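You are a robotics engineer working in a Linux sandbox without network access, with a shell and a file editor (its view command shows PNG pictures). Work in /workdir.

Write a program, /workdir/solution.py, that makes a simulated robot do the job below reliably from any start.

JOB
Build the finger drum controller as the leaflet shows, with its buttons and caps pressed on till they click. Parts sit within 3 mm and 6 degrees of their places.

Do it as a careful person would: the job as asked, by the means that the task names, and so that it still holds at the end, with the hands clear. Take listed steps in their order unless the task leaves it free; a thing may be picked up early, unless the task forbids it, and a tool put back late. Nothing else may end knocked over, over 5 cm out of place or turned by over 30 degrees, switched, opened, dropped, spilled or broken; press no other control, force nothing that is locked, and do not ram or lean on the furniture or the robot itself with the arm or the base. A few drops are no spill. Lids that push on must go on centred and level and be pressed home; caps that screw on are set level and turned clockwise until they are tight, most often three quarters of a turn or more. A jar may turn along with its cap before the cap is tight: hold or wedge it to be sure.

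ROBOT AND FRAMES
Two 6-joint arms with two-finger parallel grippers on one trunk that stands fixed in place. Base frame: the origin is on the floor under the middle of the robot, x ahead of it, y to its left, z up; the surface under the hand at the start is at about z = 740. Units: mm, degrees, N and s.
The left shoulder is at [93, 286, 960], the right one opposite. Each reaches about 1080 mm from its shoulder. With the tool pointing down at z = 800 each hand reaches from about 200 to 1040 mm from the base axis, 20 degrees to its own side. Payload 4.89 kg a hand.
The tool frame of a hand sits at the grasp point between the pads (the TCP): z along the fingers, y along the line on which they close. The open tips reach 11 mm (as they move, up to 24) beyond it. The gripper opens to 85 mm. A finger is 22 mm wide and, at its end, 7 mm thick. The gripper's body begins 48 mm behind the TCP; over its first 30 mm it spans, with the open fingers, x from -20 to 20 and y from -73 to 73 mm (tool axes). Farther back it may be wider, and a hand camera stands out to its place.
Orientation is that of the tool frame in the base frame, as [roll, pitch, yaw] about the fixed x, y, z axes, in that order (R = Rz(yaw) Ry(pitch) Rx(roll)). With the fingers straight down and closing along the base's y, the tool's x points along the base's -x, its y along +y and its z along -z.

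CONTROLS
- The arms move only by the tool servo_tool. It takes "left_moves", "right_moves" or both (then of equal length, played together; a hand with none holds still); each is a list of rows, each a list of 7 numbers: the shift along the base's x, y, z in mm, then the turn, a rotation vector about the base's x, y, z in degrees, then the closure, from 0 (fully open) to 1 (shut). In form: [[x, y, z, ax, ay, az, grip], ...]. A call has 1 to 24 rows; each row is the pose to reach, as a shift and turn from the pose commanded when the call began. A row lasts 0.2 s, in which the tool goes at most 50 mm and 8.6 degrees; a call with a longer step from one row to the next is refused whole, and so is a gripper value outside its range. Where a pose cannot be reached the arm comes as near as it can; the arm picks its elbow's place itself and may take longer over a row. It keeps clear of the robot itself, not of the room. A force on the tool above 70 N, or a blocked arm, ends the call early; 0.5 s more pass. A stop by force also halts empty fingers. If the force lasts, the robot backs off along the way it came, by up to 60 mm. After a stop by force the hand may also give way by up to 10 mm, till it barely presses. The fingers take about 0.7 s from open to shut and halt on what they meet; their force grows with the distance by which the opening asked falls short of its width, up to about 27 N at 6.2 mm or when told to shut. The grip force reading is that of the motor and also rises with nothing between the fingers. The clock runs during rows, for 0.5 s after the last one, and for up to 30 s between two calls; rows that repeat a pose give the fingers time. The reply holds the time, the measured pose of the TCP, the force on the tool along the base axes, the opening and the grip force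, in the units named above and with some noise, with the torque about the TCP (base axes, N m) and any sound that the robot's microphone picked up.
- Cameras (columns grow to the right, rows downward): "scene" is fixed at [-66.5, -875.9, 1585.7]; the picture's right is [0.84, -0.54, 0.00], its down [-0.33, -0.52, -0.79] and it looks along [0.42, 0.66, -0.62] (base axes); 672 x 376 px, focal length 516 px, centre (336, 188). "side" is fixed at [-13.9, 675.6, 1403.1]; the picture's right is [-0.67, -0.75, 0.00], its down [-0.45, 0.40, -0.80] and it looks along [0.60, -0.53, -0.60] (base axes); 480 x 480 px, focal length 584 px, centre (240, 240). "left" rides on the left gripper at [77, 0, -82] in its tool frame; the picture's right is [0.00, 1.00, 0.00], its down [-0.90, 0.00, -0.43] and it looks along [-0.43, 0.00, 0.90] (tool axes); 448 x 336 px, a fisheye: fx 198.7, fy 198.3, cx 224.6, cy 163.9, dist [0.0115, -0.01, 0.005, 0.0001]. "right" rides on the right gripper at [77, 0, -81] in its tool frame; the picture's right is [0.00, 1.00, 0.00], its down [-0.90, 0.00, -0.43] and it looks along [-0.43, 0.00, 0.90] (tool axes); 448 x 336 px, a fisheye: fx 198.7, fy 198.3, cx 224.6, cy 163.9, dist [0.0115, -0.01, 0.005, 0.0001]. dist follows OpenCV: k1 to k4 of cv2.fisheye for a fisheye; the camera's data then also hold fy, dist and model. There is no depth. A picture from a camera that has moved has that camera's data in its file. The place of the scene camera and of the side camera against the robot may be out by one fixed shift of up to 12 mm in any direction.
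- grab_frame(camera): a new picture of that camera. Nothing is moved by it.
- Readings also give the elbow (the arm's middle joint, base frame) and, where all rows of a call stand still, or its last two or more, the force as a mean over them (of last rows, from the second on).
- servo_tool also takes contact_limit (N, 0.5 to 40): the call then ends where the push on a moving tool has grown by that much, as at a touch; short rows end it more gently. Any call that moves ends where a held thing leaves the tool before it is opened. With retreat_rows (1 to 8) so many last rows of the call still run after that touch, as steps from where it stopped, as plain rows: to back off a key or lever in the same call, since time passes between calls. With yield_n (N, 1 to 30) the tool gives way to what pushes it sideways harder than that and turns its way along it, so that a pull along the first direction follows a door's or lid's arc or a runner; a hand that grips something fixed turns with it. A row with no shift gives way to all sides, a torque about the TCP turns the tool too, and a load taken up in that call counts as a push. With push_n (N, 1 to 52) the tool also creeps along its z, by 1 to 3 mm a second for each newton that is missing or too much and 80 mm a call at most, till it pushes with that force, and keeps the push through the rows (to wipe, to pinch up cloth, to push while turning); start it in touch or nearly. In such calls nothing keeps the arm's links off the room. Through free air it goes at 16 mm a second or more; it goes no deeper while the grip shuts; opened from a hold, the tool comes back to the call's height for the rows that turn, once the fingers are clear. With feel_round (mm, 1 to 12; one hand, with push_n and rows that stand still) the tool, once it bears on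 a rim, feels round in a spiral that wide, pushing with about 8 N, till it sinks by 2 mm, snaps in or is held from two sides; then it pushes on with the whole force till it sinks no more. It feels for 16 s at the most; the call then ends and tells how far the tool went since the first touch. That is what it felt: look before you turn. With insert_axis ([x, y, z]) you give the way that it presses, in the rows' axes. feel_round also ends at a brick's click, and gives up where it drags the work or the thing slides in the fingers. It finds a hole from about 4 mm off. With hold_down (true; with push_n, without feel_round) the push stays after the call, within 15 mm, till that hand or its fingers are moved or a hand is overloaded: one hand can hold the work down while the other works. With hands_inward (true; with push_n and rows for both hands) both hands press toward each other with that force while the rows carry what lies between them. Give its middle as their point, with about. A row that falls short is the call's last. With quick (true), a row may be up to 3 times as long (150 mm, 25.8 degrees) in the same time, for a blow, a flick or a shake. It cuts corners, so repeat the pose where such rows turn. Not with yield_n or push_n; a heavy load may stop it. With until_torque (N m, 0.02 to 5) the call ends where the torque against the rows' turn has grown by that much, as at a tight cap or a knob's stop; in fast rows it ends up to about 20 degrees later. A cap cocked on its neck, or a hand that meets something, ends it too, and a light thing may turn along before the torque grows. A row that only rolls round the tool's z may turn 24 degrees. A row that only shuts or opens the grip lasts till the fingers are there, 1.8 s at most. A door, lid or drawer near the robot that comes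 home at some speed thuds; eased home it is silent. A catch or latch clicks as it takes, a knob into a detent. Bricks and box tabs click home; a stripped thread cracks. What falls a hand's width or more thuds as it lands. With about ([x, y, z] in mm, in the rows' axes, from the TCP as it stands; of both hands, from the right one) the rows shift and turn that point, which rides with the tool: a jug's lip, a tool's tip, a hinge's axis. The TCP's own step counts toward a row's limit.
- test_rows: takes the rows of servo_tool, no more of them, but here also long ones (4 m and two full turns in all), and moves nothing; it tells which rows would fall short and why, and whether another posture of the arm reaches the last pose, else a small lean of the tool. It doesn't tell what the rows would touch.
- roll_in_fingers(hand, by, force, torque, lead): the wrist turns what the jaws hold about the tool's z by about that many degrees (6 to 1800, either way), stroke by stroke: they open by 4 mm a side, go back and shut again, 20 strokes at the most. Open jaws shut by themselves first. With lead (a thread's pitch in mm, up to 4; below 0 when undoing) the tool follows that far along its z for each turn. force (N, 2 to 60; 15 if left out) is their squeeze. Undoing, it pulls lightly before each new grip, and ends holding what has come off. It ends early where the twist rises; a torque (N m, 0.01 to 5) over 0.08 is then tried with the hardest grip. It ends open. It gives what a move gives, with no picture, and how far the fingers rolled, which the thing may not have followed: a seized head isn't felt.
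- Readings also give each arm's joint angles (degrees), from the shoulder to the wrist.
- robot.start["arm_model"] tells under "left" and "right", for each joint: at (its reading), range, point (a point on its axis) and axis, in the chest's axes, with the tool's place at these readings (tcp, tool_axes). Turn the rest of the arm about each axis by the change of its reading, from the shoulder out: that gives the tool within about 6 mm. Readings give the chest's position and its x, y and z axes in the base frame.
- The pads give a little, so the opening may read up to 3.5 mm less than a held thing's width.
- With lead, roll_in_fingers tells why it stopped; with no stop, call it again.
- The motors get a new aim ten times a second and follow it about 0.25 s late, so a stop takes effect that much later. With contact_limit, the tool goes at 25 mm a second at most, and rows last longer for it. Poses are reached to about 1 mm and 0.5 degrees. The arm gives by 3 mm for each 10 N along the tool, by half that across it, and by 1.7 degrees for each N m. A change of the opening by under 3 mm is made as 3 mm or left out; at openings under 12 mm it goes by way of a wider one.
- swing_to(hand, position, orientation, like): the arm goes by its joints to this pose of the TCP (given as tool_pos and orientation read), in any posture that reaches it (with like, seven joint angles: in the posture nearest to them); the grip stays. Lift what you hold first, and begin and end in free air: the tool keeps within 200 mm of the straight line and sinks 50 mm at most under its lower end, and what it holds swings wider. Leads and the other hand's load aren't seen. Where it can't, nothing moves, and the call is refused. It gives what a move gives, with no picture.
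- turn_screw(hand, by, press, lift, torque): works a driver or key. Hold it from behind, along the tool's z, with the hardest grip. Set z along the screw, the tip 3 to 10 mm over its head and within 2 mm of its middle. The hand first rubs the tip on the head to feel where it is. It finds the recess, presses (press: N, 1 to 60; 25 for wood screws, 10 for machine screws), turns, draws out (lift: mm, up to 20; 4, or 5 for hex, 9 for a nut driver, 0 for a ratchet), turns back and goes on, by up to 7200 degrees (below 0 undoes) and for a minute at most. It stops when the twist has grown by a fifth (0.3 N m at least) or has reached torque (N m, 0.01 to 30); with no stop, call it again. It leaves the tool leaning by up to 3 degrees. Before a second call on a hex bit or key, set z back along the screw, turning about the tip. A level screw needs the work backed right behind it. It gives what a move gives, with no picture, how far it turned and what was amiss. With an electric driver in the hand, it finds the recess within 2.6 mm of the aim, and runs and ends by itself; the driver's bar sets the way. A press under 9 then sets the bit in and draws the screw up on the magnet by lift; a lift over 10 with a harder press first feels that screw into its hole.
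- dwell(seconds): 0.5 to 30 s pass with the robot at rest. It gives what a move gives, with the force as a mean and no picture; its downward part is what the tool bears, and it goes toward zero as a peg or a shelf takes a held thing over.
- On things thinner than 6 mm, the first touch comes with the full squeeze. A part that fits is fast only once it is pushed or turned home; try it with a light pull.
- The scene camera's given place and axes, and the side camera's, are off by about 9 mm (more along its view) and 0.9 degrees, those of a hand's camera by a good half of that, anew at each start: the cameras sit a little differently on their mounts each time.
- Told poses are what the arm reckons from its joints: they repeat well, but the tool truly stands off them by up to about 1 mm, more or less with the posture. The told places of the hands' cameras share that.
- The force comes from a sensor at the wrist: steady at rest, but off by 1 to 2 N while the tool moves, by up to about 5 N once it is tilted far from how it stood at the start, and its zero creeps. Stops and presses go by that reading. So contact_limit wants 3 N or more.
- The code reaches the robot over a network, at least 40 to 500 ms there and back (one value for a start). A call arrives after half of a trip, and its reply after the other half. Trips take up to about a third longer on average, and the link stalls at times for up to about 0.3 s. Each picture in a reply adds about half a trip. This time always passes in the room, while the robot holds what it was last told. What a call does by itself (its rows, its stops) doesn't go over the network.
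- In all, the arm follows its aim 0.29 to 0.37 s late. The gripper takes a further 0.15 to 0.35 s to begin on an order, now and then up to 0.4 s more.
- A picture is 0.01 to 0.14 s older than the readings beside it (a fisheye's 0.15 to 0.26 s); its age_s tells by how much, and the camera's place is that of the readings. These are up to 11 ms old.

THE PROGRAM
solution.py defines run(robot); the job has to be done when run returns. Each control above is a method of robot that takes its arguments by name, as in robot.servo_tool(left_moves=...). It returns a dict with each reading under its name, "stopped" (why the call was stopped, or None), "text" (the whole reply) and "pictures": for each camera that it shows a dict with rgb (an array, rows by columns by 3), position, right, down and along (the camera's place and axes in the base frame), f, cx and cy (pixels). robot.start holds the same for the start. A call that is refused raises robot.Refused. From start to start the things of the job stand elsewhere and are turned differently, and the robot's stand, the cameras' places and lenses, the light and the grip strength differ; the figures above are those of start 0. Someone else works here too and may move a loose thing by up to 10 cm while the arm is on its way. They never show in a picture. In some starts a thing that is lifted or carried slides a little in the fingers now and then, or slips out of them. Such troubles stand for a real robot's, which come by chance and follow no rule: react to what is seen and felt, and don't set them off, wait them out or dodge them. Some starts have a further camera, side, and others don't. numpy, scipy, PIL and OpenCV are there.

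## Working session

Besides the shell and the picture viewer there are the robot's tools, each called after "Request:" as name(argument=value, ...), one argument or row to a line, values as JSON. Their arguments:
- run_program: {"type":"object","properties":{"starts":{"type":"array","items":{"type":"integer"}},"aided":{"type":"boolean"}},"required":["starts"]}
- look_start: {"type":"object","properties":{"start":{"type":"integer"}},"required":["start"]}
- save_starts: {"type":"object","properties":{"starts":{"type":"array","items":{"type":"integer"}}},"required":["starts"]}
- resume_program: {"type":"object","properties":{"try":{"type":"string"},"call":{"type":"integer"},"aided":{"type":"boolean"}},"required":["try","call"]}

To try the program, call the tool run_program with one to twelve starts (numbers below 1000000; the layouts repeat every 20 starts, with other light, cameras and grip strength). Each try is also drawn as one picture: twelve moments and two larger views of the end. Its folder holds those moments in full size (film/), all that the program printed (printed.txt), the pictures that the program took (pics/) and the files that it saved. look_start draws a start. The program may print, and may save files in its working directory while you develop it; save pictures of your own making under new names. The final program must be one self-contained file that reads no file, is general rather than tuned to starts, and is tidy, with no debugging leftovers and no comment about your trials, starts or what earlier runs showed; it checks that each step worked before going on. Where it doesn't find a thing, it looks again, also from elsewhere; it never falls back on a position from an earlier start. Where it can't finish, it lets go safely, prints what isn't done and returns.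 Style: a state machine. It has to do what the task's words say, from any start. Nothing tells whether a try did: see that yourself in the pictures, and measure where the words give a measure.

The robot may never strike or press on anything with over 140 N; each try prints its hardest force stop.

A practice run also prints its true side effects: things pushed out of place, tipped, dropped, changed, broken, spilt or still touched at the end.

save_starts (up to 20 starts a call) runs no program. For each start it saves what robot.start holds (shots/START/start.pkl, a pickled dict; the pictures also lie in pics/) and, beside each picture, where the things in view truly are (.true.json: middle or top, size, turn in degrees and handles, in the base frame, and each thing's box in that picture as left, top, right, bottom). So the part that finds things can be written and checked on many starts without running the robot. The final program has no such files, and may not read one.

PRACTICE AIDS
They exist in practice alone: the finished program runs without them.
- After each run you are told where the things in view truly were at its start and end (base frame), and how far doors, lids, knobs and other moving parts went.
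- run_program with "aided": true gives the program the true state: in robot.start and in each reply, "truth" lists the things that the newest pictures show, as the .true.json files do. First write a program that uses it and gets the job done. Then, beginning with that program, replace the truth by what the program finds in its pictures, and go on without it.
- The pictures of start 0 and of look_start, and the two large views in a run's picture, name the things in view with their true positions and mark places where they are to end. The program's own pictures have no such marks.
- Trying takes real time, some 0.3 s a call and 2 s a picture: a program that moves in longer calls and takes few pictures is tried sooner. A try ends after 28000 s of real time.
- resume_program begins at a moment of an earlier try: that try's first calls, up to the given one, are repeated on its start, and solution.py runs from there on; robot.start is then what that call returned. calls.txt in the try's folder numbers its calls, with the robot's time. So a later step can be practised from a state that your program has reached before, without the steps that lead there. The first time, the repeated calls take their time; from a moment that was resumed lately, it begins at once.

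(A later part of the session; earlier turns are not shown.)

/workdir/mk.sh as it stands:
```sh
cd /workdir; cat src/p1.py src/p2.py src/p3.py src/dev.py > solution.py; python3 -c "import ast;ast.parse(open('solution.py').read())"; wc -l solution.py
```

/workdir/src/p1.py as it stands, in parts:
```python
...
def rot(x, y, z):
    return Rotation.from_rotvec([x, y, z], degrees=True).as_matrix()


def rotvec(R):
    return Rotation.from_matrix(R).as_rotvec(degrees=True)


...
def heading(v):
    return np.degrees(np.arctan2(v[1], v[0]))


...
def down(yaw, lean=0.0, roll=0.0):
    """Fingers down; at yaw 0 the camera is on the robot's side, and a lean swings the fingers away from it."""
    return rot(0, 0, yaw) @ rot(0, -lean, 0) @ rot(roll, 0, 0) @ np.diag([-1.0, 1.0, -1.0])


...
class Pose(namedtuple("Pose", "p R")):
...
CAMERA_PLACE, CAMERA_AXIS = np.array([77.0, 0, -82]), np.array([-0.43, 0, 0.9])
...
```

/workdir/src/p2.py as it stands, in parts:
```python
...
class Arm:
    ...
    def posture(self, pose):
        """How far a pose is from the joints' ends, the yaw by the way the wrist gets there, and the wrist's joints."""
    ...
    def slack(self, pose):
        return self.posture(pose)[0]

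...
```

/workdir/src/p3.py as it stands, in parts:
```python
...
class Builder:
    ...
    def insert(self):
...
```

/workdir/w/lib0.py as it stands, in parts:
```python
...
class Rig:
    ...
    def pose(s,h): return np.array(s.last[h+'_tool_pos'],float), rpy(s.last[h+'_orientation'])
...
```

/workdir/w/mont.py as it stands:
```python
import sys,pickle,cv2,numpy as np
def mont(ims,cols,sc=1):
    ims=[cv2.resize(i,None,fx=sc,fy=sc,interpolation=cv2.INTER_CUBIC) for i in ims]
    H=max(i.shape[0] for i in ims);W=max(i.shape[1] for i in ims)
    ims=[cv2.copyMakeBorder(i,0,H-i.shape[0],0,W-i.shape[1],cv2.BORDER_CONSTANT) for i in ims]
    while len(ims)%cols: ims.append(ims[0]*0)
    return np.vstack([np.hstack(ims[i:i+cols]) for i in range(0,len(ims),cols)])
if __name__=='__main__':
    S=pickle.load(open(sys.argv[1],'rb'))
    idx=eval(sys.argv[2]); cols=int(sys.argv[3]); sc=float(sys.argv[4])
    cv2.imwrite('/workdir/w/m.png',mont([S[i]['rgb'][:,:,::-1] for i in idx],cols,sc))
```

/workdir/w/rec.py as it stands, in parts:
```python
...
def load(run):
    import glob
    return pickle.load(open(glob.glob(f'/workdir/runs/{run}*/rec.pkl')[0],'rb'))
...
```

```bash
cd /workdir; ls -la --time-style=full-iso runs/015_start2*/log.txt runs/015_start2*/rec.pkl | cut -c25-; sed -n '/TAKE_SHEET/,$p' runs/015_start25/log.txt | cut -c1-220
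```

```text
     4582 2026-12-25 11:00:47.302576993 +0000 runs/015_start23/log.txt
 26092463 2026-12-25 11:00:51.434577104 +0000 runs/015_start23/rec.pkl
     3734 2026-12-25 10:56:58.226570823 +0000 runs/015_start24/log.txt
 23268617 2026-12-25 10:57:02.958570950 +0000 runs/015_start24/rec.pkl
     6503 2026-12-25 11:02:56.186580464 +0000 runs/015_start25/log.txt
 31353459 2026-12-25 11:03:00.622580584 +0000 runs/015_start25/rec.pkl
  == TAKE_SHEET #50 cpu 57
  measure case [738.02  23.91 782.42] -90.10 0.00 0.82
  measure circuit board [ 742.97 -238.24  750.04] -90.10 0.36 0.98
  seated? [262.14   5.4  -10.09] [0.33 0.13 0.  ]
  before grasp [ 742.93 -237.97  749.96] -90.17 0.97
  == SEAT_SHEET #64 cpu 63
  in hand [ 0.54 -0.27 -0.04] [0.09 0.52 0.13] 0.90
  in hand [-0.26 -0.01  0.05] [-0.09 -0.01 -0.03] 0.90
  in hand [ 0.39 -0.05  0.07] [ 0.02  0.06 -0.01] 0.79
     case [ 0.44 -0.3  -0.  ] 0.02 0.77
     #72 [760.0, 20.9, 785.9] [0.0, -0.1, 0.1] 13.90 TOUCH
  in hand [-0.25  0.06 -0.18] [ 0.1   0.21 -0.1 ] 0.70
     case [-0.13  0.13 -0.  ] 0.04 0.69
  seated? [ 0.08 -0.   -0.34] [-0.52  0.14 -0.25]
  seated? [ 0.08 -0.   -0.34] [-0.52  0.14 -0.25]
  == CHECK_SHEET #75 cpu 63
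  measure case [738.12  23.95 782.55] -90.11 0.00 0.81
  measure circuit board [738.1   23.65 759.7 ] -90.24 0.35 0.74
  seated? [ 0.3  -0.02 -0.56] [ 0.34  0.06 -0.13]
  == NEXT_STEP #79 cpu 63
  == TAKE_SHEET #79 cpu 63
  measure case [738.08  24.68 782.58] -90.21 0.00 0.82
  measure top panel [738.14 289.3  759.42] -90.21 0.10 1.00
  seated? [-264.62   -0.9   -21.16] [ 0.08  0.07 -0.  ]
  before grasp [737.81 289.34 759.3 ] -90.22 1.00
  == SEAT_SHEET #94 cpu 64
  in hand [ 0.05 -0.18  0.03] [ 0.03  0.11 -0.18] 1.00
  in hand [-0.36  0.45  0.03] [ 0.   -0.06 -0.05] 1.00
  in hand [ 0.47 -0.08 -0.26] [ 0.02 -0.01 -0.02] 1.00
     case [-0.3  -0.02 -0.  ] 0.10 0.68
     #102 [762.5, 24.4, 809.3] [-0.3, 0.4, -2.0] 8.20 TOUCH
  in hand [-0.23 -0.49  0.74] [0.   0.64 0.04] 1.00
     case [ 0.43 -0.11 -0.  ] -0.09 0.67
  seated? [ 0.5  -1.25  3.11] [-1.18 -0.06  0.16]
     #104 [762.6, 24.2, 806.5] [-0.1, 0.4, -2.5] 8.20 the left tool went since the first touch: [-0.3, 0.2, -2.0] stopped in row 8 (left hand): it sank and bears again, or is held from two sides; the commanded pose is no
  in hand [-0.14  0.28 -0.17] [-0.03 -0.65 -0.07] 1.00
     case [-0.25  0.18 -0.  ] 0.12 0.76
  seated? [ 0.6  -0.72 -0.17] [ 0.17 -0.09 -0.03]
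  == CHECK_SHEET #107 cpu 65
  measure case [737.95  25.12 782.66] -90.14 0.00 0.82
  measure top panel [737.47  24.38 780.43] -90.08 0.24 1.00
  seated? [ 0.74 -0.48 -0.24] [0.24 0.03 0.06]
  == NEXT_STEP #111 cpu 65
  == INSPECT #111 cpu 65
  inspect red button [597.56 181.98 761.94] 0.00 0.00 0.66 0.71 4.00 False
  == TAKE_PART #115 cpu 68
  take 29 43 0.20 [-0.    0.41  0.  ] 0.70
  == INSERT #121 cpu 69
  align panel [-0.14  0.06 -0.12] 0.02 1.00 part [ 0.5  -0.39 -0.  ] 0.46
  lowered 2.52 2.50 14.70
  == PRESS #128 cpu 70
     #131 [735.2, 95.8, 817.8] [-0.4, -0.1, 1.2] 0.00 heard: snap TOUCH
  pressed 12 0.77 1
  == NEXT_STEP #133 cpu 70
  == INSPECT #133 cpu 70
  inspect yellow button [577.54 101.42 761.94] 0.00 10.50 0.69 0.72 4.00 False
  == TAKE_PART #137 cpu 72
  take 29 43 0.05 [ 0.11 -0.    0.  ] 0.74
  == INSERT #143 cpu 73
  align panel [0.48 0.11 0.07] -0.09 1.00 part [ 0.14 -1.25  0.  ] 0.53
     #148 [736.5, 48.1, 815.7] [0.1, 0.3, 0.8] 28.60 TOUCH
  lowered 12.75 2.00 14.70
     #149 [736.2, 48.0, 804.7] [0.0, 0.9, 1.3] 28.60 the left tool went since the first touch: [-0.2, 0.0, -10.9] stopped in row 8 (left hand): it sank and bears again, or is held from two sides; the commanded pose is no
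  felt 1.75 [ 0.04 -0.66  1.75]
  == PRESS #151 cpu 73
     #154 [736.3, 48.3, 817.6] [-0.2, -0.1, 0.7] 0.00 heard: snap TOUCH
  pressed 12 0.50 1
  == NEXT_STEP #156 cpu 73
  == INSPECT #156 cpu 73
  inspect blue button [541.88 150.1  761.94] 0.00 0.00 0.62 0.67 4.00 False
  == TAKE_PART #160 cpu 76
  take 29 43 0.02 [0.02 0.01 0.  ] 0.67
  == INSERT #166 cpu 76
  align panel [ 0.66 -0.03 -0.11] 0.11 1.00 part [ 0.55 -0.41 -0.  ] 0.48
  lowered 2.55 2.50 14.70
  == PRESS #173 cpu 77
     #176 [736.2, 0.8, 817.8] [0.3, 0.2, 1.0] 0.00 heard: snap TOUCH
  pressed 12 0.81 1
  == NEXT_STEP #178 cpu 77
  == INSPECT #178 cpu 77
  inspect blue button [542.72 307.49 761.94] 0.00 13.50 0.67 0.70 4.00 False
  == TAKE_PART #182 cpu 79
  take 29 43 0.44 [-0.47 -0.07  0.  ] 0.69
  == INSERT #188 cpu 80
  align panel [-0.48 -0.35  0.1 ] -0.05 1.00 part [-0.32 -0.83 -0.  ] 0.49
  lowered 2.05 1.50 14.70
  == PRESS #195 cpu 80
     #198 [688.5, 95.9, 817.8] [-0.5, 0.3, 1.2] 0.00 heard: snap TOUCH
  pressed 12 0.70 1
  == NEXT_STEP #200 cpu 81
  == INSPECT #200 cpu 81
  inspect red button [425.43 143.6  752.94] 0.00 3.00 0.68 0.70 4.00 False
  == TAKE_PART #204 cpu 82
  take 29 43 0.24 [-0.08  0.18  0.  ] 0.69
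  == INSERT #210 cpu 83
  align panel [ 0.22 -0.04  0.06] -0.02 0.95 part [ 0.42 -0.78 -0.  ] 0.50
     #215 [689.0, 48.3, 816.0] [-0.3, 0.1, -0.3] 28.90 TOUCH
  lowered 12.79 1.50 14.70
     #216 [688.1, 48.5, 804.6] [0.4, 0.4, 1.3] 28.90 the left tool went since the first touch: [0.0, 0.1, -0.2] heard: snap stopped in row 8 (left hand): it sank and bears again, or is held from two sides; the commanded 
  felt 1.39 [-0.58  0.29  1.39]
  == PRESS #218 cpu 83
     #221 [688.3, 48.4, 817.7] [0.2, -0.1, 0.8] 0.00 TOUCH
  pressed 12 0.55 1
  == NEXT_STEP #223 cpu 83
  == INSPECT #223 cpu 83
  !!!! Fault('the left arm finds no place to look from')
  == RECOVER #223 cpu 83
  == NEXT_STEP #225 cpu 83
  == INSPECT #225 cpu 83
  !!!! Fault('the left arm finds no place to look from')
  == GIVE_UP #225 cpu 84
  == FINISH #225 cpu 84
```

```bash
cd /workdir; sed -n '/TAKE_SHEET/,$p' runs/015_start24/log.txt | cut -c1-220;  sed -n '/TAKE_SHEET/,/INSPECT/p' runs/015_start23/log.txt | cut -c1-220
```

```text
  == TAKE_SHEET #50 cpu 50
  measure case [645.    47.07 782.73] -89.93 0.00 0.90
  measure circuit board [ 649.97 -214.57  750.76] -89.96 0.41 1.00
  seated? [261.65   4.64  -9.67] [ 0.37  0.17 -0.04]
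  before grasp [ 649.91 -214.56  750.49] -90.01 0.97
  == SEAT_SHEET #64 cpu 56
  in hand [ 1.18 -0.17 -0.04] [ 0.06  0.53 -0.  ] 0.86
  in hand [-0.4   0.09 -0.23] [-0.19  0.15 -0.04] 0.95
  in hand [ 0.17  0.11 -0.42] [ 0.01 -0.03  0.02] 0.92
     case [-0.15  0.21 -0.01] 0.02 0.77
  in hand [-0.42  0.05  0.15] [-0.   -0.05  0.04] 0.84
     case [-0.28 -0.12 -0.  ] -0.16 0.71
  seated? [-0.51  0.16 -0.46] [-0.44  0.16  0.08]
  seated? [-0.51  0.16 -0.46] [-0.44  0.16  0.08]
  == CHECK_SHEET #75 cpu 56
  measure case [645.07  47.46 782.78] -89.94 0.00 0.83
  measure circuit board [644.83  47.39 759.9 ] -89.91 0.39 0.79
  seated? [ 0.07 -0.24 -0.58] [0.16 0.36 0.02]
  == NEXT_STEP #79 cpu 57
  == TAKE_SHEET #79 cpu 57
  measure case [644.65  47.84 783.08] -90.22 0.00 0.82
  measure top panel [644.4  312.45 759.26] -90.22 0.29 1.00
  seated? [-264.6    -1.28  -21.82] [0.26 0.12 0.  ]
  before grasp [644.72 312.45 759.16] -90.26 1.00
  == SEAT_SHEET #94 cpu 58
  in hand [ 0.67  0.15 -0.04] [ 0.05  0.11 -0.19] 1.00
  in hand [-0.22 -0.25 -0.12] [-0.03 -0.08  0.  ] 1.00
  in hand [ 0.6  -0.17  0.14] [ 0.03 -0.01 -0.04] 1.00
     case [-0.03 -0.16 -0.  ] 0.04 0.68
     #102 [669.4, 47.4, 806.7] [0.9, -0.2, -1.3] 8.10 TOUCH
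  in hand [-0.28 -0.05 -0.14] [-0.04 -0.09  0.09] 1.00
     case [ 1.12 -0.31 -0.  ] 0.07 0.68
  seated? [ 0.24 -0.89 -0.84] [0.06 0.11 0.02]
  seated? [ 0.24 -0.89 -0.84] [0.06 0.11 0.02]
  == CHECK_SHEET #105 cpu 58
  measure case [644.59  47.6  782.71] -90.20 0.00 0.82
  measure top panel [644.52  47.24 780.13] -90.12 0.20 1.00
  seated? [ 0.36 -0.07 -0.59] [0.2  0.01 0.08]
  == NEXT_STEP #109 cpu 58
  == INSPECT #109 cpu 58
  inspect red button [414.04 202.34 753.05] 0.00 7.50 0.64 0.71 4.00 False
  == TAKE_PART #113 cpu 60
  take 29 43 0.05 [-0.23  0.14  0.  ] 0.68
  == INSERT #119 cpu 61
  align panel [-0.02  0.11 -0.4 ] -0.02 0.99 part [-0.21  0.47 -0.  ] 0.47
  lowered 2.53 2.00 14.70
  == PRESS #126 cpu 61
     #129 [642.7, 119.3, 817.5] [0.1, 0.3, 2.2] 0.00 heard: snap TOUCH
  pressed 12 0.88 1
  == NEXT_STEP #131 cpu 61
  == INSPECT #131 cpu 61
  !!!! Fault('the left arm finds no place to look from')
  == RECOVER #131 cpu 61
  == NEXT_STEP #133 cpu 61
  == INSPECT #133 cpu 61
  !!!! Fault('the left arm finds no place to look from')
  == GIVE_UP #133 cpu 61
  == FINISH #133 cpu 61
  == TAKE_SHEET #52 cpu 56
  measure case [637.13 124.55 782.51] -89.99 0.00 0.86
  measure circuit board [ 586.32 -159.92  750.03] -90.35 0.01 1.00
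  seated? [284.46 -50.84 -10.18] [-0.    0.01 -0.36]
  before grasp [ 586.46 -159.69  749.89] -90.37 0.98
  == SEAT_SHEET #66 cpu 66
  in hand [-1.03  0.03 -0.2 ] [-0.01  0.33  0.  ] 0.90
  in hand [-0.06  0.31  0.19] [-0.01 -0.07  0.05] 0.86
  in hand [-0.   -0.16  0.08] [ 0.04  0.11 -0.02] 0.81
     case [-0.08  0.24 -0.  ] 0.04 0.85
     #74 [659.8, 121.4, 786.2] [-0.1, -0.5, -0.5] 14.00 TOUCH
  in hand [-0.13 -0.1  -0.09] [-0.11  0.38  0.04] 0.71
     case [-0.05 -0.11 -0.  ] 0.02 0.80
  seated? [ 0.04  0.1  -0.28] [-0.44 -0.13  0.04]
  seated? [ 0.04  0.1  -0.28] [-0.44 -0.13  0.04]
  == CHECK_SHEET #77 cpu 67
  measure case [637.14 124.83 782.55] -89.99 0.00 0.83
  measure circuit board [636.79 124.37 760.02] -89.80 0.23 0.66
  seated? [ 0.46 -0.35 -0.23] [0.15 0.17 0.18]
  == NEXT_STEP #81 cpu 71
  == TAKE_SHEET #81 cpu 71
  measure case [637.38 124.96 782.95] -89.90 0.00 0.86
  measure top panel [637.56 390.04 759.61] -89.90 0.08 1.00
  seated? [-265.07    0.63  -21.34] [ 0.03 -0.08 -0.  ]
  before grasp [637.98 389.93 759.87] -89.92 1.00
  == SEAT_SHEET #96 cpu 72
  in hand [-0.35  0.2   0.  ] [0.   0.11 0.05] 0.99
  in hand [-0.06  0.12 -0.08] [ 0.05 -0.18  0.04] 1.00
  in hand [ 0.34 -0.12  0.12] [ 0.03 -0.01  0.03] 1.00
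     case [1.63 0.25 0.  ] -0.01 0.89
     #104 [664.3, 125.2, 810.8] [-1.2, 1.2, -2.3] 8.00 TOUCH
  in hand [-0.03 -0.24 -0.5 ] [-0.07 -1.23 -0.01] 1.00
     case [-0.79 -0.05 -0.  ] -0.00 0.98
  seated? [0.28 1.11 3.02] [ 1.32 -0.21  0.09]
     #106 [662.5, 125.9, 805.3] [-0.6, 0.8, -2.4] 8.40 the left tool went since the first touch: [-1.5, 0.7, -5.0] stopped in row 8 (left hand): it sank and bears again, or is held from two sides; the commanded pose is n
  in hand [ 0.22 -0.73  2.11] [-0.12  0.77  1.21] 1.00
     case [-0.2   0.28 -0.  ] -0.06 0.83
  seated? [-0.08 -0.55 -0.1 ] [-0.05 -0.24 -0.04]
  == CHECK_SHEET #109 cpu 72
  measure case [637.43 125.22 782.83] -90.01 0.00 0.90
  measure top panel [637.37 125.23 780.73] -90.24 0.14 1.00
  seated? [-0.01 -0.06 -0.1 ] [ 0.12 -0.07 -0.23]
  == NEXT_STEP #113 cpu 72
  == INSPECT #113 cpu 72
```

```bash
cd /workdir; python3 - <<'E'
import sys; sys.path.insert(0,'w')
from rec import *
st,R=load('015_start25')
print(R[67][0],R[67][2].keys()); 
for i in (94,95,96,97,98,99,100,101,102,103):
    n,kw,r=R[i-1]; print(i,n,r.get('t'),r.get('left_tool_pos'),r.get('left_orientation'), r['pictures']['left']['position'] if n=='grab_frame' else '')
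print(R[94][2]['text'])
class F: start=st
a=Arm(F,'left'); a.reading=R[222][2]; a.aim=a.tool; print(a.aim.p,a.base,a.span)
t=np.array([394,368,753.])
home=heading(t-a.base)
for yaw in (home/2+45,home/2-45,home):
  for lean in (5,15,25,-10):
    Rr=down(yaw,lean); pose=Pose(t-Rr@(CAMERA_PLACE+CAMERA_AXIS*165),Rr)
    print(round(yaw),lean,pose.p,a.slack(pose),a.posture(pose)[1],norm(a.posture(pose)[2][1]-a.base))
print(st['arm_model']['left'])
E
```

```text
servo_tool dict_keys(['stopped', 'text', 't', 'left_tool_pos', 'left_orientation', 'left_wrist_force', 'left_mean force', 'left_torque', 'left_opening', 'left_finger_force', 'left_joint angles', 'left_elbow', 'right_tool_pos', 'right_orientation', 'right_wrist_force', 'right_mean force', 'right_torque', 'right_opening', 'right_finger_force', 'right_joint angles', 'right_elbow', "right joints allow a turn about the tool's z of", 'chest position', 'chest axes', 'truth', 'pictures'])
94 servo_tool 214.2 [762.7, 289.2, 830.5] [-179.9, 0.1, 89.7] 
95 grab_frame None None None [763.  365.5 911.5]
96 servo_tool 217.4 [763.1, 24.7, 834.8] [180.0, 0.1, 89.7] 
97 grab_frame None None None [763.1 101.4 915.7]
98 servo_tool 219.0 [764.1, 24.4, 829.1] [-180.0, 0.1, 90.2] 
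99 servo_tool 220.9 [764.0, 24.3, 817.8] [-180.0, 0.1, 90.2] 
100 grab_frame None None None [763.7 100.9 898.5]
101 servo_tool 222.5 [762.8, 23.8, 816.0] [-180.0, 0.1, 90.2] 
102 servo_tool 225.3 [762.5, 24.4, 809.3] [-179.3, 0.1, 90.1] 
103 grab_frame None None None [763.1 100.6 890.4]
taken
[688.3  48.4 847.3] [ 60.27 420.08 960.  ] 816.9775198213924
41 5 [394.18 368.15 819.77] -33.054452354109316 40.47538768732567 255.01229234529129
41 15 [385.36 360.61 818.8 ] -70.23857545488374 39.65898921412042 224.23217511836793
41 25 [376.82 353.29 815.83] -99.89355561544397 37.80970505984035 201.24075941418704
41 -10 [407.3  379.38 817.44] 29.430295521960943 40.263806158179676 309.91480871251593
-49 5 [394.15 367.82 819.77] -33.696016196878276 -49.357324783908496 254.46672083580214
-49 15 [386.61 376.64 818.8 ] -74.46810643437851 -49.032245563543654 220.8559355384355
-49 25 [379.29 385.18 815.83] -109.62146830123754 -49.49835808777909 194.09284058338
-49 -10 [405.38 354.7  817.44] 31.97139139528349 -49.0221924862989 312.2078861419376
-9 5 [394.23 367.96 819.77] -40.7314786180757 -8.785371859121572 248.51400895161186
-9 15 [382.77 369.75 818.8 ] -102.55137911870932 -8.006996305217843 199.26613963144743
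-9 25 [371.65 371.49 815.83] -167.6645037756283 -6.143731856889424 157.30553881646517
-9 -10 [411.3  365.3  817.44] 47.33410475927161 -8.59207131765591 326.1494572382766
{'at': [1.89, 5.1, 0.0, 99.04, 104.17, 90.0, 1.88], 'range': [[-170.0, 170.0], [-95.0, 112.0], [0.0, 0.0], [2.0, 164.0], [-66.0, 273.0], [-170.0, 170.0], [-175.0, 175.0]], 'point': [[60.0, 420.0, 0.0], [55.5, 282.1, 0.0], [55.5, 282.1, 0.0], [97.6, 411.8, 423.3], [477.5, 399.3, 327.5], [473.3, 272.3, 327.5], [573.3, 269.0, 227.6]], 'axis': [[0.0, 0.0, -1.0], [0.0329, 0.9995, 0.0], [0.0, 0.0, 0.0], [0.0329, 0.9995, 0.0], [-0.0329, -0.9995, 0.0], [0.9995, -0.0329, 0.0005], [-0.0005, 0.0, 1.0]], 'slides': [False, False, False, False, False, False, False], 'tcp': [573.4, 269.0, 85.5], 'tool_axes': [[-1.0, 0.0002, -0.0005], [0.0002, 1.0, 0.0], [0.0005, 0.0, -1.0]]}
```

```bash
cd /workdir; cat w/tk.py | head -40; cat > w/probe.py <<'E'

def run(robot):
    import pickle
    a=Arm(robot,'left'); out=[]
    print(a.base, a.aim.p)
    for bearing,z,lean,dy in product((-40,0),(780,850),(-30,0,25),(0,90,-90)):
        rows=[];ps=[]
        for r in range(460,180,-20):
            p=Pose(np.r_[a.base[:2]+r*rot(0,0,bearing)[:2,0],z],down(bearing+dy,lean)); ps.append(p)
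            rows.append([*map(float,p.p-a.aim.p),*map(float,rotvec(p.R@a.aim.R.T)),0])
        r=robot.test_rows(left_moves=rows)
        out.append((bearing,z,lean,dy,ps,r['text']))
    pickle.dump((robot.start,out),open('probe.pkl','wb'))
E
cat src/p1.py src/p2.py w/probe.py > solution.py; python3 - <<'E'
import pickle,glob
for f in sorted(glob.glob('/workdir/shots/*/start.pkl'),key=lambda f:int(f.split('/')[-2])):
    s=pickle.load(open(f,'rb')); print(f.split('/')[-2],s['arm_model']['left']['point'][0],s['arm_model']['right']['point'][0],s['chest position'])
E
```

```text
import sys,pickle
sys.path.insert(0,'/workdir'); sys.path.insert(0,'/workdir/w')
from solution import *
from kin0 import Kin
class R: start=pickle.load(open('/workdir/shots/7/start.pkl','rb'))
for h in('left','right'):
    a=Arm(R,h); K=Kin(R.start,h); print(a.base,a.span,a.wrist_link,a.hand_length,a.offset,a.forearm_offset)
    for p,y,l in(([600,0,850],0,0),([600,0,850],90,0),([600,0,850],-90,20),([500,100,800],90,-65),([500,100,800],0,-65),([803,-5,876],0,-15)):
        P=Pose(np.array(p,float),down(y,l)); q=K.ik(P.p,P.R); s,yy,J=a.posture(P)
        print(h,p,y,l,'slack %.0f yaw %.0f'%(s,yy),None if q is None else q.round(0),J[2].round(0),None if q is None else K.fk(q)[3][3].round(0))
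0 [60.0, 420.0, 0.0] [60.0, -420.0, 0.0] [0.0, 0.1, 960.0]
1 [60.0, 420.0, 0.0] [60.0, -420.0, 0.0] [-0.0, 0.1, 960.1]
2 [60.0, 420.0, 0.0] [60.0, -420.0, 0.0] [0.2, 0.1, 960.0]
3 [60.0, 420.0, 0.0] [60.0, -420.0, 0.0] [0.0, 0.1, 959.9]
4 [60.0, 420.0, 0.0] [60.0, -420.0, 0.0] [-0.1, 0.0, 959.9]
5 [60.0, 420.0, 0.0] [60.0, -420.0, 0.0] [0.2, -0.2, 960.1]
6 [60.0, 420.0, 0.0] [60.0, -420.0, 0.0] [-0.2, -0.2, 959.9]
7 [60.0, 420.0, 0.0] [60.0, -420.0, 0.0] [-0.1, -0.0, 960.1]
8 [60.0, 420.0, 0.0] [60.0, -420.0, 0.0] [-0.1, -0.0, 960.1]
9 [60.0, 420.0, 0.0] [60.0, -420.0, 0.0] [0.0, -0.0, 959.9]
10 [60.0, 420.0, 0.0] [60.0, -420.0, 0.0] [0.0, 0.0, 960.0]
11 [60.0, 420.0, 0.0] [60.0, -420.0, 0.0] [-0.1, -0.1, 960.0]
12 [60.0, 420.0, 0.0] [60.0, -420.0, 0.0] [-0.2, -0.2, 960.1]
13 [60.0, 420.0, 0.0] [60.0, -420.0, 0.0] [0.0, -0.0, 960.0]
14 [60.0, 420.0, 0.0] [60.0, -420.0, 0.0] [0.0, -0.1, 960.0]
15 [60.0, 420.0, 0.0] [60.0, -420.0, 0.0] [-0.1, 0.0, 960.1]
16 [60.0, 420.0, 0.0] [60.0, -420.0, 0.0] [0.1, -0.1, 960.0]
17 [60.0, 420.0, 0.0] [60.0, -420.0, 0.0] [0.2, -0.0, 959.9]
18 [60.0, 420.0, 0.0] [60.0, -420.0, 0.0] [0.2, -0.0, 959.9]
19 [60.0, 420.0, 0.0] [60.0, -420.0, 0.0] [0.1, 0.0, 960.1]
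```

Request:
run_program(
  starts=[25],
  aided=true,
)

```text
start 25: the program crashed; ended at 4 s after 36 calls; force stops 0; side effects: none; picture: runs/016_start25/film.png
truly, at the start (base frame, mm): controller case middle [738.0, 25.0, 766.0], turned -90.0 degrees; green circuit board middle [743.0, -237.0, 766.0], turned -90.0 degrees; cream top panel middle [738.0, 290.0, 765.0], turned -90.0 degrees; red arcade button middle [426.0, 144.0, 753.0], turned 33.0 degrees; yellow arcade button middle [394.0, 368.0, 753.0], turned 146.0 degrees; blue arcade button middle [543.0, 308.0, 762.0], turned -161.0 degrees; blue arcade button middle [542.0, 151.0, 762.0], turned 0.0 degrees; red arcade button middle [598.0, 183.0, 762.0], turned 168.0 degrees; yellow arcade button middle [578.0, 102.0, 762.0], turned -2.0 degrees; silver encoder cap middle [588.0, -26.0, 757.0], turned 38.0 degrees; silver encoder cap middle [485.0, -144.0, 748.0], turned 143.0 degrees; silver encoder cap middle [561.0, -168.0, 757.0], turned -23.0 degrees; silver encoder cap middle [477.0, -235.0, 748.0], turned 11.0 degrees; orange fader cap middle [580.0, -349.0, 756.0], turned 28.0 degrees; grey project board middle [693.0, 25.0, 748.0], turned -90.0 degrees
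truly, at the end (base frame, mm): controller case middle [738.0, 25.0, 766.0], turned -90.0 degrees; green circuit board middle [743.0, -237.0, 766.0], turned -90.0 degrees; cream top panel middle [738.0, 290.0, 765.0], turned -90.0 degrees; red arcade button middle [426.0, 144.0, 753.0], turned 33.0 degrees; yellow arcade button middle [394.0, 368.0, 753.0], turned 146.0 degrees; blue arcade button middle [543.0, 308.0, 762.0], turned -161.0 degrees; blue arcade button middle [542.0, 151.0, 762.0], turned 0.0 degrees; red arcade button middle [598.0, 183.0, 762.0], turned 168.0 degrees; yellow arcade button middle [578.0, 102.0, 762.0], turned -2.0 degrees; silver encoder cap middle [588.0, -26.0, 757.0], turned 38.0 degrees; silver encoder cap middle [485.0, -144.0, 748.0], turned 143.0 degrees; silver encoder cap middle [561.0, -168.0, 757.0], turned -23.0 degrees; silver encoder cap middle [477.0, -235.0, 748.0], turned 11.0 degrees; orange fader cap middle [580.0, -349.0, 756.0], turned 28.0 degrees; grey project board middle [693.0, 25.0, 748.0], turned -90.0 degrees
[ 60.268 420.076 960.   ] [ 573.4  268.8 1045.5]
Traceback (most recent call last):
  File "solution.py", line 859, in run
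    pickle.dump((robot.start,out),open('probe.pkl','wb'))
    ~~~~~~~~~~~^^^^^^^^^^^^^^^^^^^^^^^^^^^^^^^^^^^^^^^^^^
_pickle.PicklingError: Can't pickle <class '<run_path>.Pose'>: import of module '<run_path>' failed
```

```bash
cd /workdir; sed -i 's/dy,ps,r/dy,[tuple(p) for p in ps],r/' w/probe.py; cat src/p1.py src/p2.py w/probe.py > solution.py
```

```text
(no output)
```

Request:
run_program(
  starts=[25],
  aided=true,
)

```text
start 25: the program ran to its end; ended at 4 s after 36 calls; force stops 0; side effects: none; picture: runs/017_start25/film.png
truly, at the start (base frame, mm): controller case middle [738.0, 25.0, 766.0], turned -90.0 degrees; green circuit board middle [743.0, -237.0, 766.0], turned -90.0 degrees; cream top panel middle [738.0, 290.0, 765.0], turned -90.0 degrees; red arcade button middle [426.0, 144.0, 753.0], turned 33.0 degrees; yellow arcade button middle [394.0, 368.0, 753.0], turned 146.0 degrees; blue arcade button middle [543.0, 308.0, 762.0], turned -161.0 degrees; blue arcade button middle [542.0, 151.0, 762.0], turned 0.0 degrees; red arcade button middle [598.0, 183.0, 762.0], turned 168.0 degrees; yellow arcade button middle [578.0, 102.0, 762.0], turned -2.0 degrees; silver encoder cap middle [588.0, -26.0, 757.0], turned 38.0 degrees; silver encoder cap middle [485.0, -144.0, 748.0], turned 143.0 degrees; silver encoder cap middle [561.0, -168.0, 757.0], turned -23.0 degrees; silver encoder cap middle [477.0, -235.0, 748.0], turned 11.0 degrees; orange fader cap middle [580.0, -349.0, 756.0], turned 28.0 degrees; grey project board middle [693.0, 25.0, 748.0], turned -90.0 degrees
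truly, at the end (base frame, mm): controller case middle [738.0, 25.0, 766.0], turned -90.0 degrees; green circuit board middle [743.0, -237.0, 766.0], turned -90.0 degrees; cream top panel middle [738.0, 290.0, 765.0], turned -90.0 degrees; red arcade button middle [426.0, 144.0, 753.0], turned 33.0 degrees; yellow arcade button middle [394.0, 368.0, 753.0], turned 146.0 degrees; blue arcade button middle [543.0, 308.0, 762.0], turned -161.0 degrees; blue arcade button middle [542.0, 151.0, 762.0], turned 0.0 degrees; red arcade button middle [598.0, 183.0, 762.0], turned 168.0 degrees; yellow arcade button middle [578.0, 102.0, 762.0], turned -2.0 degrees; silver encoder cap middle [588.0, -26.0, 757.0], turned 38.0 degrees; silver encoder cap middle [485.0, -144.0, 748.0], turned 143.0 degrees; silver encoder cap middle [561.0, -168.0, 757.0], turned -23.0 degrees; silver encoder cap middle [477.0, -235.0, 748.0], turned 11.0 degrees; orange fader cap middle [580.0, -349.0, 756.0], turned 28.0 degrees; grey project board middle [693.0, 25.0, 748.0], turned -90.0 degrees
[ 60.268 420.076 960.   ] [ 573.4  268.8 1045.5]
```

```bash
cd /workdir; sh mk.sh; python3 - <<'E'
import sys,re; sys.path.insert(0,'w')
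from rec import *
st,out=pickle.load(open('runs/017_start25/probe.pkl','rb'))
class F: start=st
a=Arm(F,'left')
print(out[0][-1][:600])
for b,z,l,dy,ps,t in out:
    s=[norm(a.posture(Pose(*p))[2][1]-a.base-a.offset*np.array(rot(0,0,0)[:,1])*0)**2-a.offset**2 for p in ps]
    m=re.findall(r'rows? ([\d\-, ]+)',t)
    print(b,z,l,dy,np.sqrt(np.maximum(s,0)).round().astype(int)[5:],t[:150].replace('\n',' '))
E
```

```text
1562 solution.py
every row is in reach
-40 780 -30 0 [383 362 342 321 300 280 259 238 217] every row is in reach
-40 780 -30 90 [269 250 232 213 195 178 161 144 128] left hand would fall short: row 13, 14 (row 13: the arm would meet the robot's body; short by 10.0 mm and 0.0 degrees; no clear posture reaches the la
-40 780 -30 -90 [257 237 217 196 176 156 136 115  95] left hand would fall short: row 12, 13, 14 (row 12: the arm would meet the robot's body; short by 14.0 mm and 0.0 degrees; no clear posture reaches th
-40 780 0 0 [242 221 200 179 158 138 117  97  79] left hand would fall short: row 11, 12, 13, 14 (row 11: the arm would meet the robot's body; short by 11.0 mm and 0.0 degrees; another posture of the 
-40 780 0 90 [242 221 200 179 158 138 117  97  79] left hand would fall short: row 11, 12, 13, 14 (row 11: the arm would meet the robot's body; short by 11.0 mm and 0.0 degrees; another posture of the 
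-40 780 0 -90 [242 221 200 179 158 138 117  97  79] left hand would fall short: row 11, 12, 13, 14 (row 11: the arm would meet the robot's body; short by 11.0 mm and 0.0 degrees; another posture of the 
-40 780 25 0 [127 103  78  51  23  21  74  86  56] left hand would fall short: row 6, 7, 8, 9, 10, 11, 12, 13, 14 (row 6: the arm would meet the robot's body; short by 21.0 mm and 0.0 degrees; no clear
-40 780 25 90 [252 232 211 190 170 149 128 107  87] left hand would fall short: row 12, 13, 14 (row 12: the arm would meet the robot's body; short by 20.0 mm and 0.0 degrees; no clear posture reaches th
-40 780 25 -90 [262 242 223 204 186 168 150 133 118] left hand would fall short: row 12, 13, 14 (row 12: the arm would meet the robot's body; short by 4.0 mm and 0.0 degrees; no clear posture reaches the
-40 850 -30 0 [403 383 364 345 325 306 287 269 250] every row is in reach
-40 850 -30 90 [294 277 261 245 230 216 202 190 179] left hand would fall short: row 14 (row 14: the arm would meet the robot's body; short by 14.0 mm and 0.0 degrees; no clear posture reaches the last p
-40 850 -30 -90 [273 254 236 217 199 181 164 148 133] left hand would fall short: row 13, 14 (row 13: the arm would meet the robot's body; short by 6.0 mm and 0.0 degrees; no clear posture reaches the las
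-40 850 0 0 [269 250 232 214 197 180 165 152 141] left hand would fall short: row 13, 14 (row 13: the arm would meet the robot's body; short by 5.0 mm and 0.0 degrees; no clear posture reaches the las
-40 850 0 90 [269 250 232 214 197 180 165 152 141] left hand would fall short: row 13, 14 (row 13: the arm would meet the robot's body; short by 5.0 mm and 0.0 degrees; no clear posture reaches the las
-40 850 0 -90 [269 250 232 214 197 180 165 152 141] left hand would fall short: row 13, 14 (row 13: the arm would meet the robot's body; short by 5.0 mm and 0.0 degrees; no clear posture reaches the las
-40 850 25 0 [146 126 108  92  83  87 120 134 116] left hand would fall short: row 7, 8, 9, 10, 11, 12, 13, 14 (row 7: the arm would meet the robot's body; short by 23.0 mm and 0.0 degrees; no clear po
-40 850 25 90 [271 252 233 214 196 178 161 145 130] left hand would fall short: row 13, 14 (row 13: the arm would meet the robot's body; short by 10.0 mm and 0.0 degrees; no clear posture reaches the la
-40 850 25 -90 [287 270 254 238 222 208 195 183 172] left hand would fall short: row 14 (row 14: the arm would meet the robot's body; short by 7.0 mm and 0.0 degrees; no clear posture reaches the last po
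0 780 -30 0 [383 362 342 321 300 280 259 238 217] every row is in reach
0 780 -30 90 [269 250 232 213 195 178 161 144 128] left hand would fall short: row 13, 14 (row 13: the arm would meet the robot's body; short by 10.0 mm and 0.0 degrees; no clear posture reaches the la
0 780 -30 -90 [257 237 217 196 176 156 136 115  95] left hand would fall short: row 12, 13, 14 (row 12: the arm would meet the robot's body; short by 12.0 mm and 0.0 degrees; another posture of the arm 
0 780 0 0 [242 221 200 179 158 138 117  97  79] left hand would fall short: row 11, 12, 13, 14 (row 11: the arm would meet the robot's body; short by 11.0 mm and 0.0 degrees; another posture of the 
0 780 0 90 [242 221 200 179 158 138 117  97  79] left hand would fall short: row 11, 12, 13, 14 (row 11: the arm would meet the robot's body; short by 11.0 mm and 0.0 degrees; another posture of the 
0 780 0 -90 [242 221 200 179 158 138 117  97  79] left hand would fall short: row 11, 12, 13, 14 (row 11: the arm would meet the robot's body; short by 11.0 mm and 0.0 degrees; another posture of the 
0 780 25 0 [127 103  78  51  23  21  74  86  56] left hand would fall short: row 6, 7, 8, 9, 10, 11, 12, 13, 14 (row 6: the arm would meet the robot's body; short by 21.0 mm and 0.0 degrees; no clear
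0 780 25 90 [252 232 211 190 170 149 128 107  87] left hand would fall short: row 12, 13, 14 (row 12: the arm would meet the robot's body; short by 19.0 mm and 0.0 degrees; another posture of the arm 
0 780 25 -90 [262 242 223 204 186 168 150 133 118] left hand would fall short: row 13, 14 (row 13: the arm would meet the robot's body; short by 23.0 mm and 0.0 degrees; no clear posture reaches the la
0 850 -30 0 [403 383 364 345 325 306 287 269 250] every row is in reach
0 850 -30 90 [294 277 261 245 230 216 202 190 179] left hand would fall short: row 14 (row 14: the arm would meet the robot's body; short by 14.0 mm and 0.0 degrees; no clear posture reaches the last p
0 850 -30 -90 [273 254 236 217 199 181 164 148 133] left hand would fall short: row 13, 14 (row 13: the arm would meet the robot's body; short by 6.0 mm and 0.0 degrees; no clear posture reaches the las
0 850 0 0 [269 250 232 214 197 180 165 152 141] left hand would fall short: row 13, 14 (row 13: the arm would meet the robot's body; short by 5.0 mm and 0.0 degrees; no clear posture reaches the las
0 850 0 90 [269 250 232 214 197 180 165 152 141] left hand would fall short: row 13, 14 (row 13: the arm would meet the robot's body; short by 5.0 mm and 0.0 degrees; no clear posture reaches the las
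0 850 0 -90 [269 250 232 214 197 180 165 152 141] left hand would fall short: row 13, 14 (row 13: the arm would meet the robot's body; short by 5.0 mm and 0.0 degrees; no clear posture reaches the las
0 850 25 0 [146 126 108  92  83  87 120 134 116] left hand would fall short: row 7, 8, 9, 10, 11, 12, 13, 14 (row 7: the arm would meet the robot's body; short by 23.0 mm and 0.0 degrees; no clear po
0 850 25 90 [271 252 233 214 196 178 161 145 130] left hand would fall short: row 13, 14 (row 13: the arm would meet the robot's body; short by 10.0 mm and 0.0 degrees; no clear posture reaches the la
0 850 25 -90 [287 270 254 238 222 208 195 183 172] left hand would fall short: row 14 (row 14: the arm would meet the robot's body; short by 8.0 mm and 0.0 degrees; no clear posture reaches the last po
```

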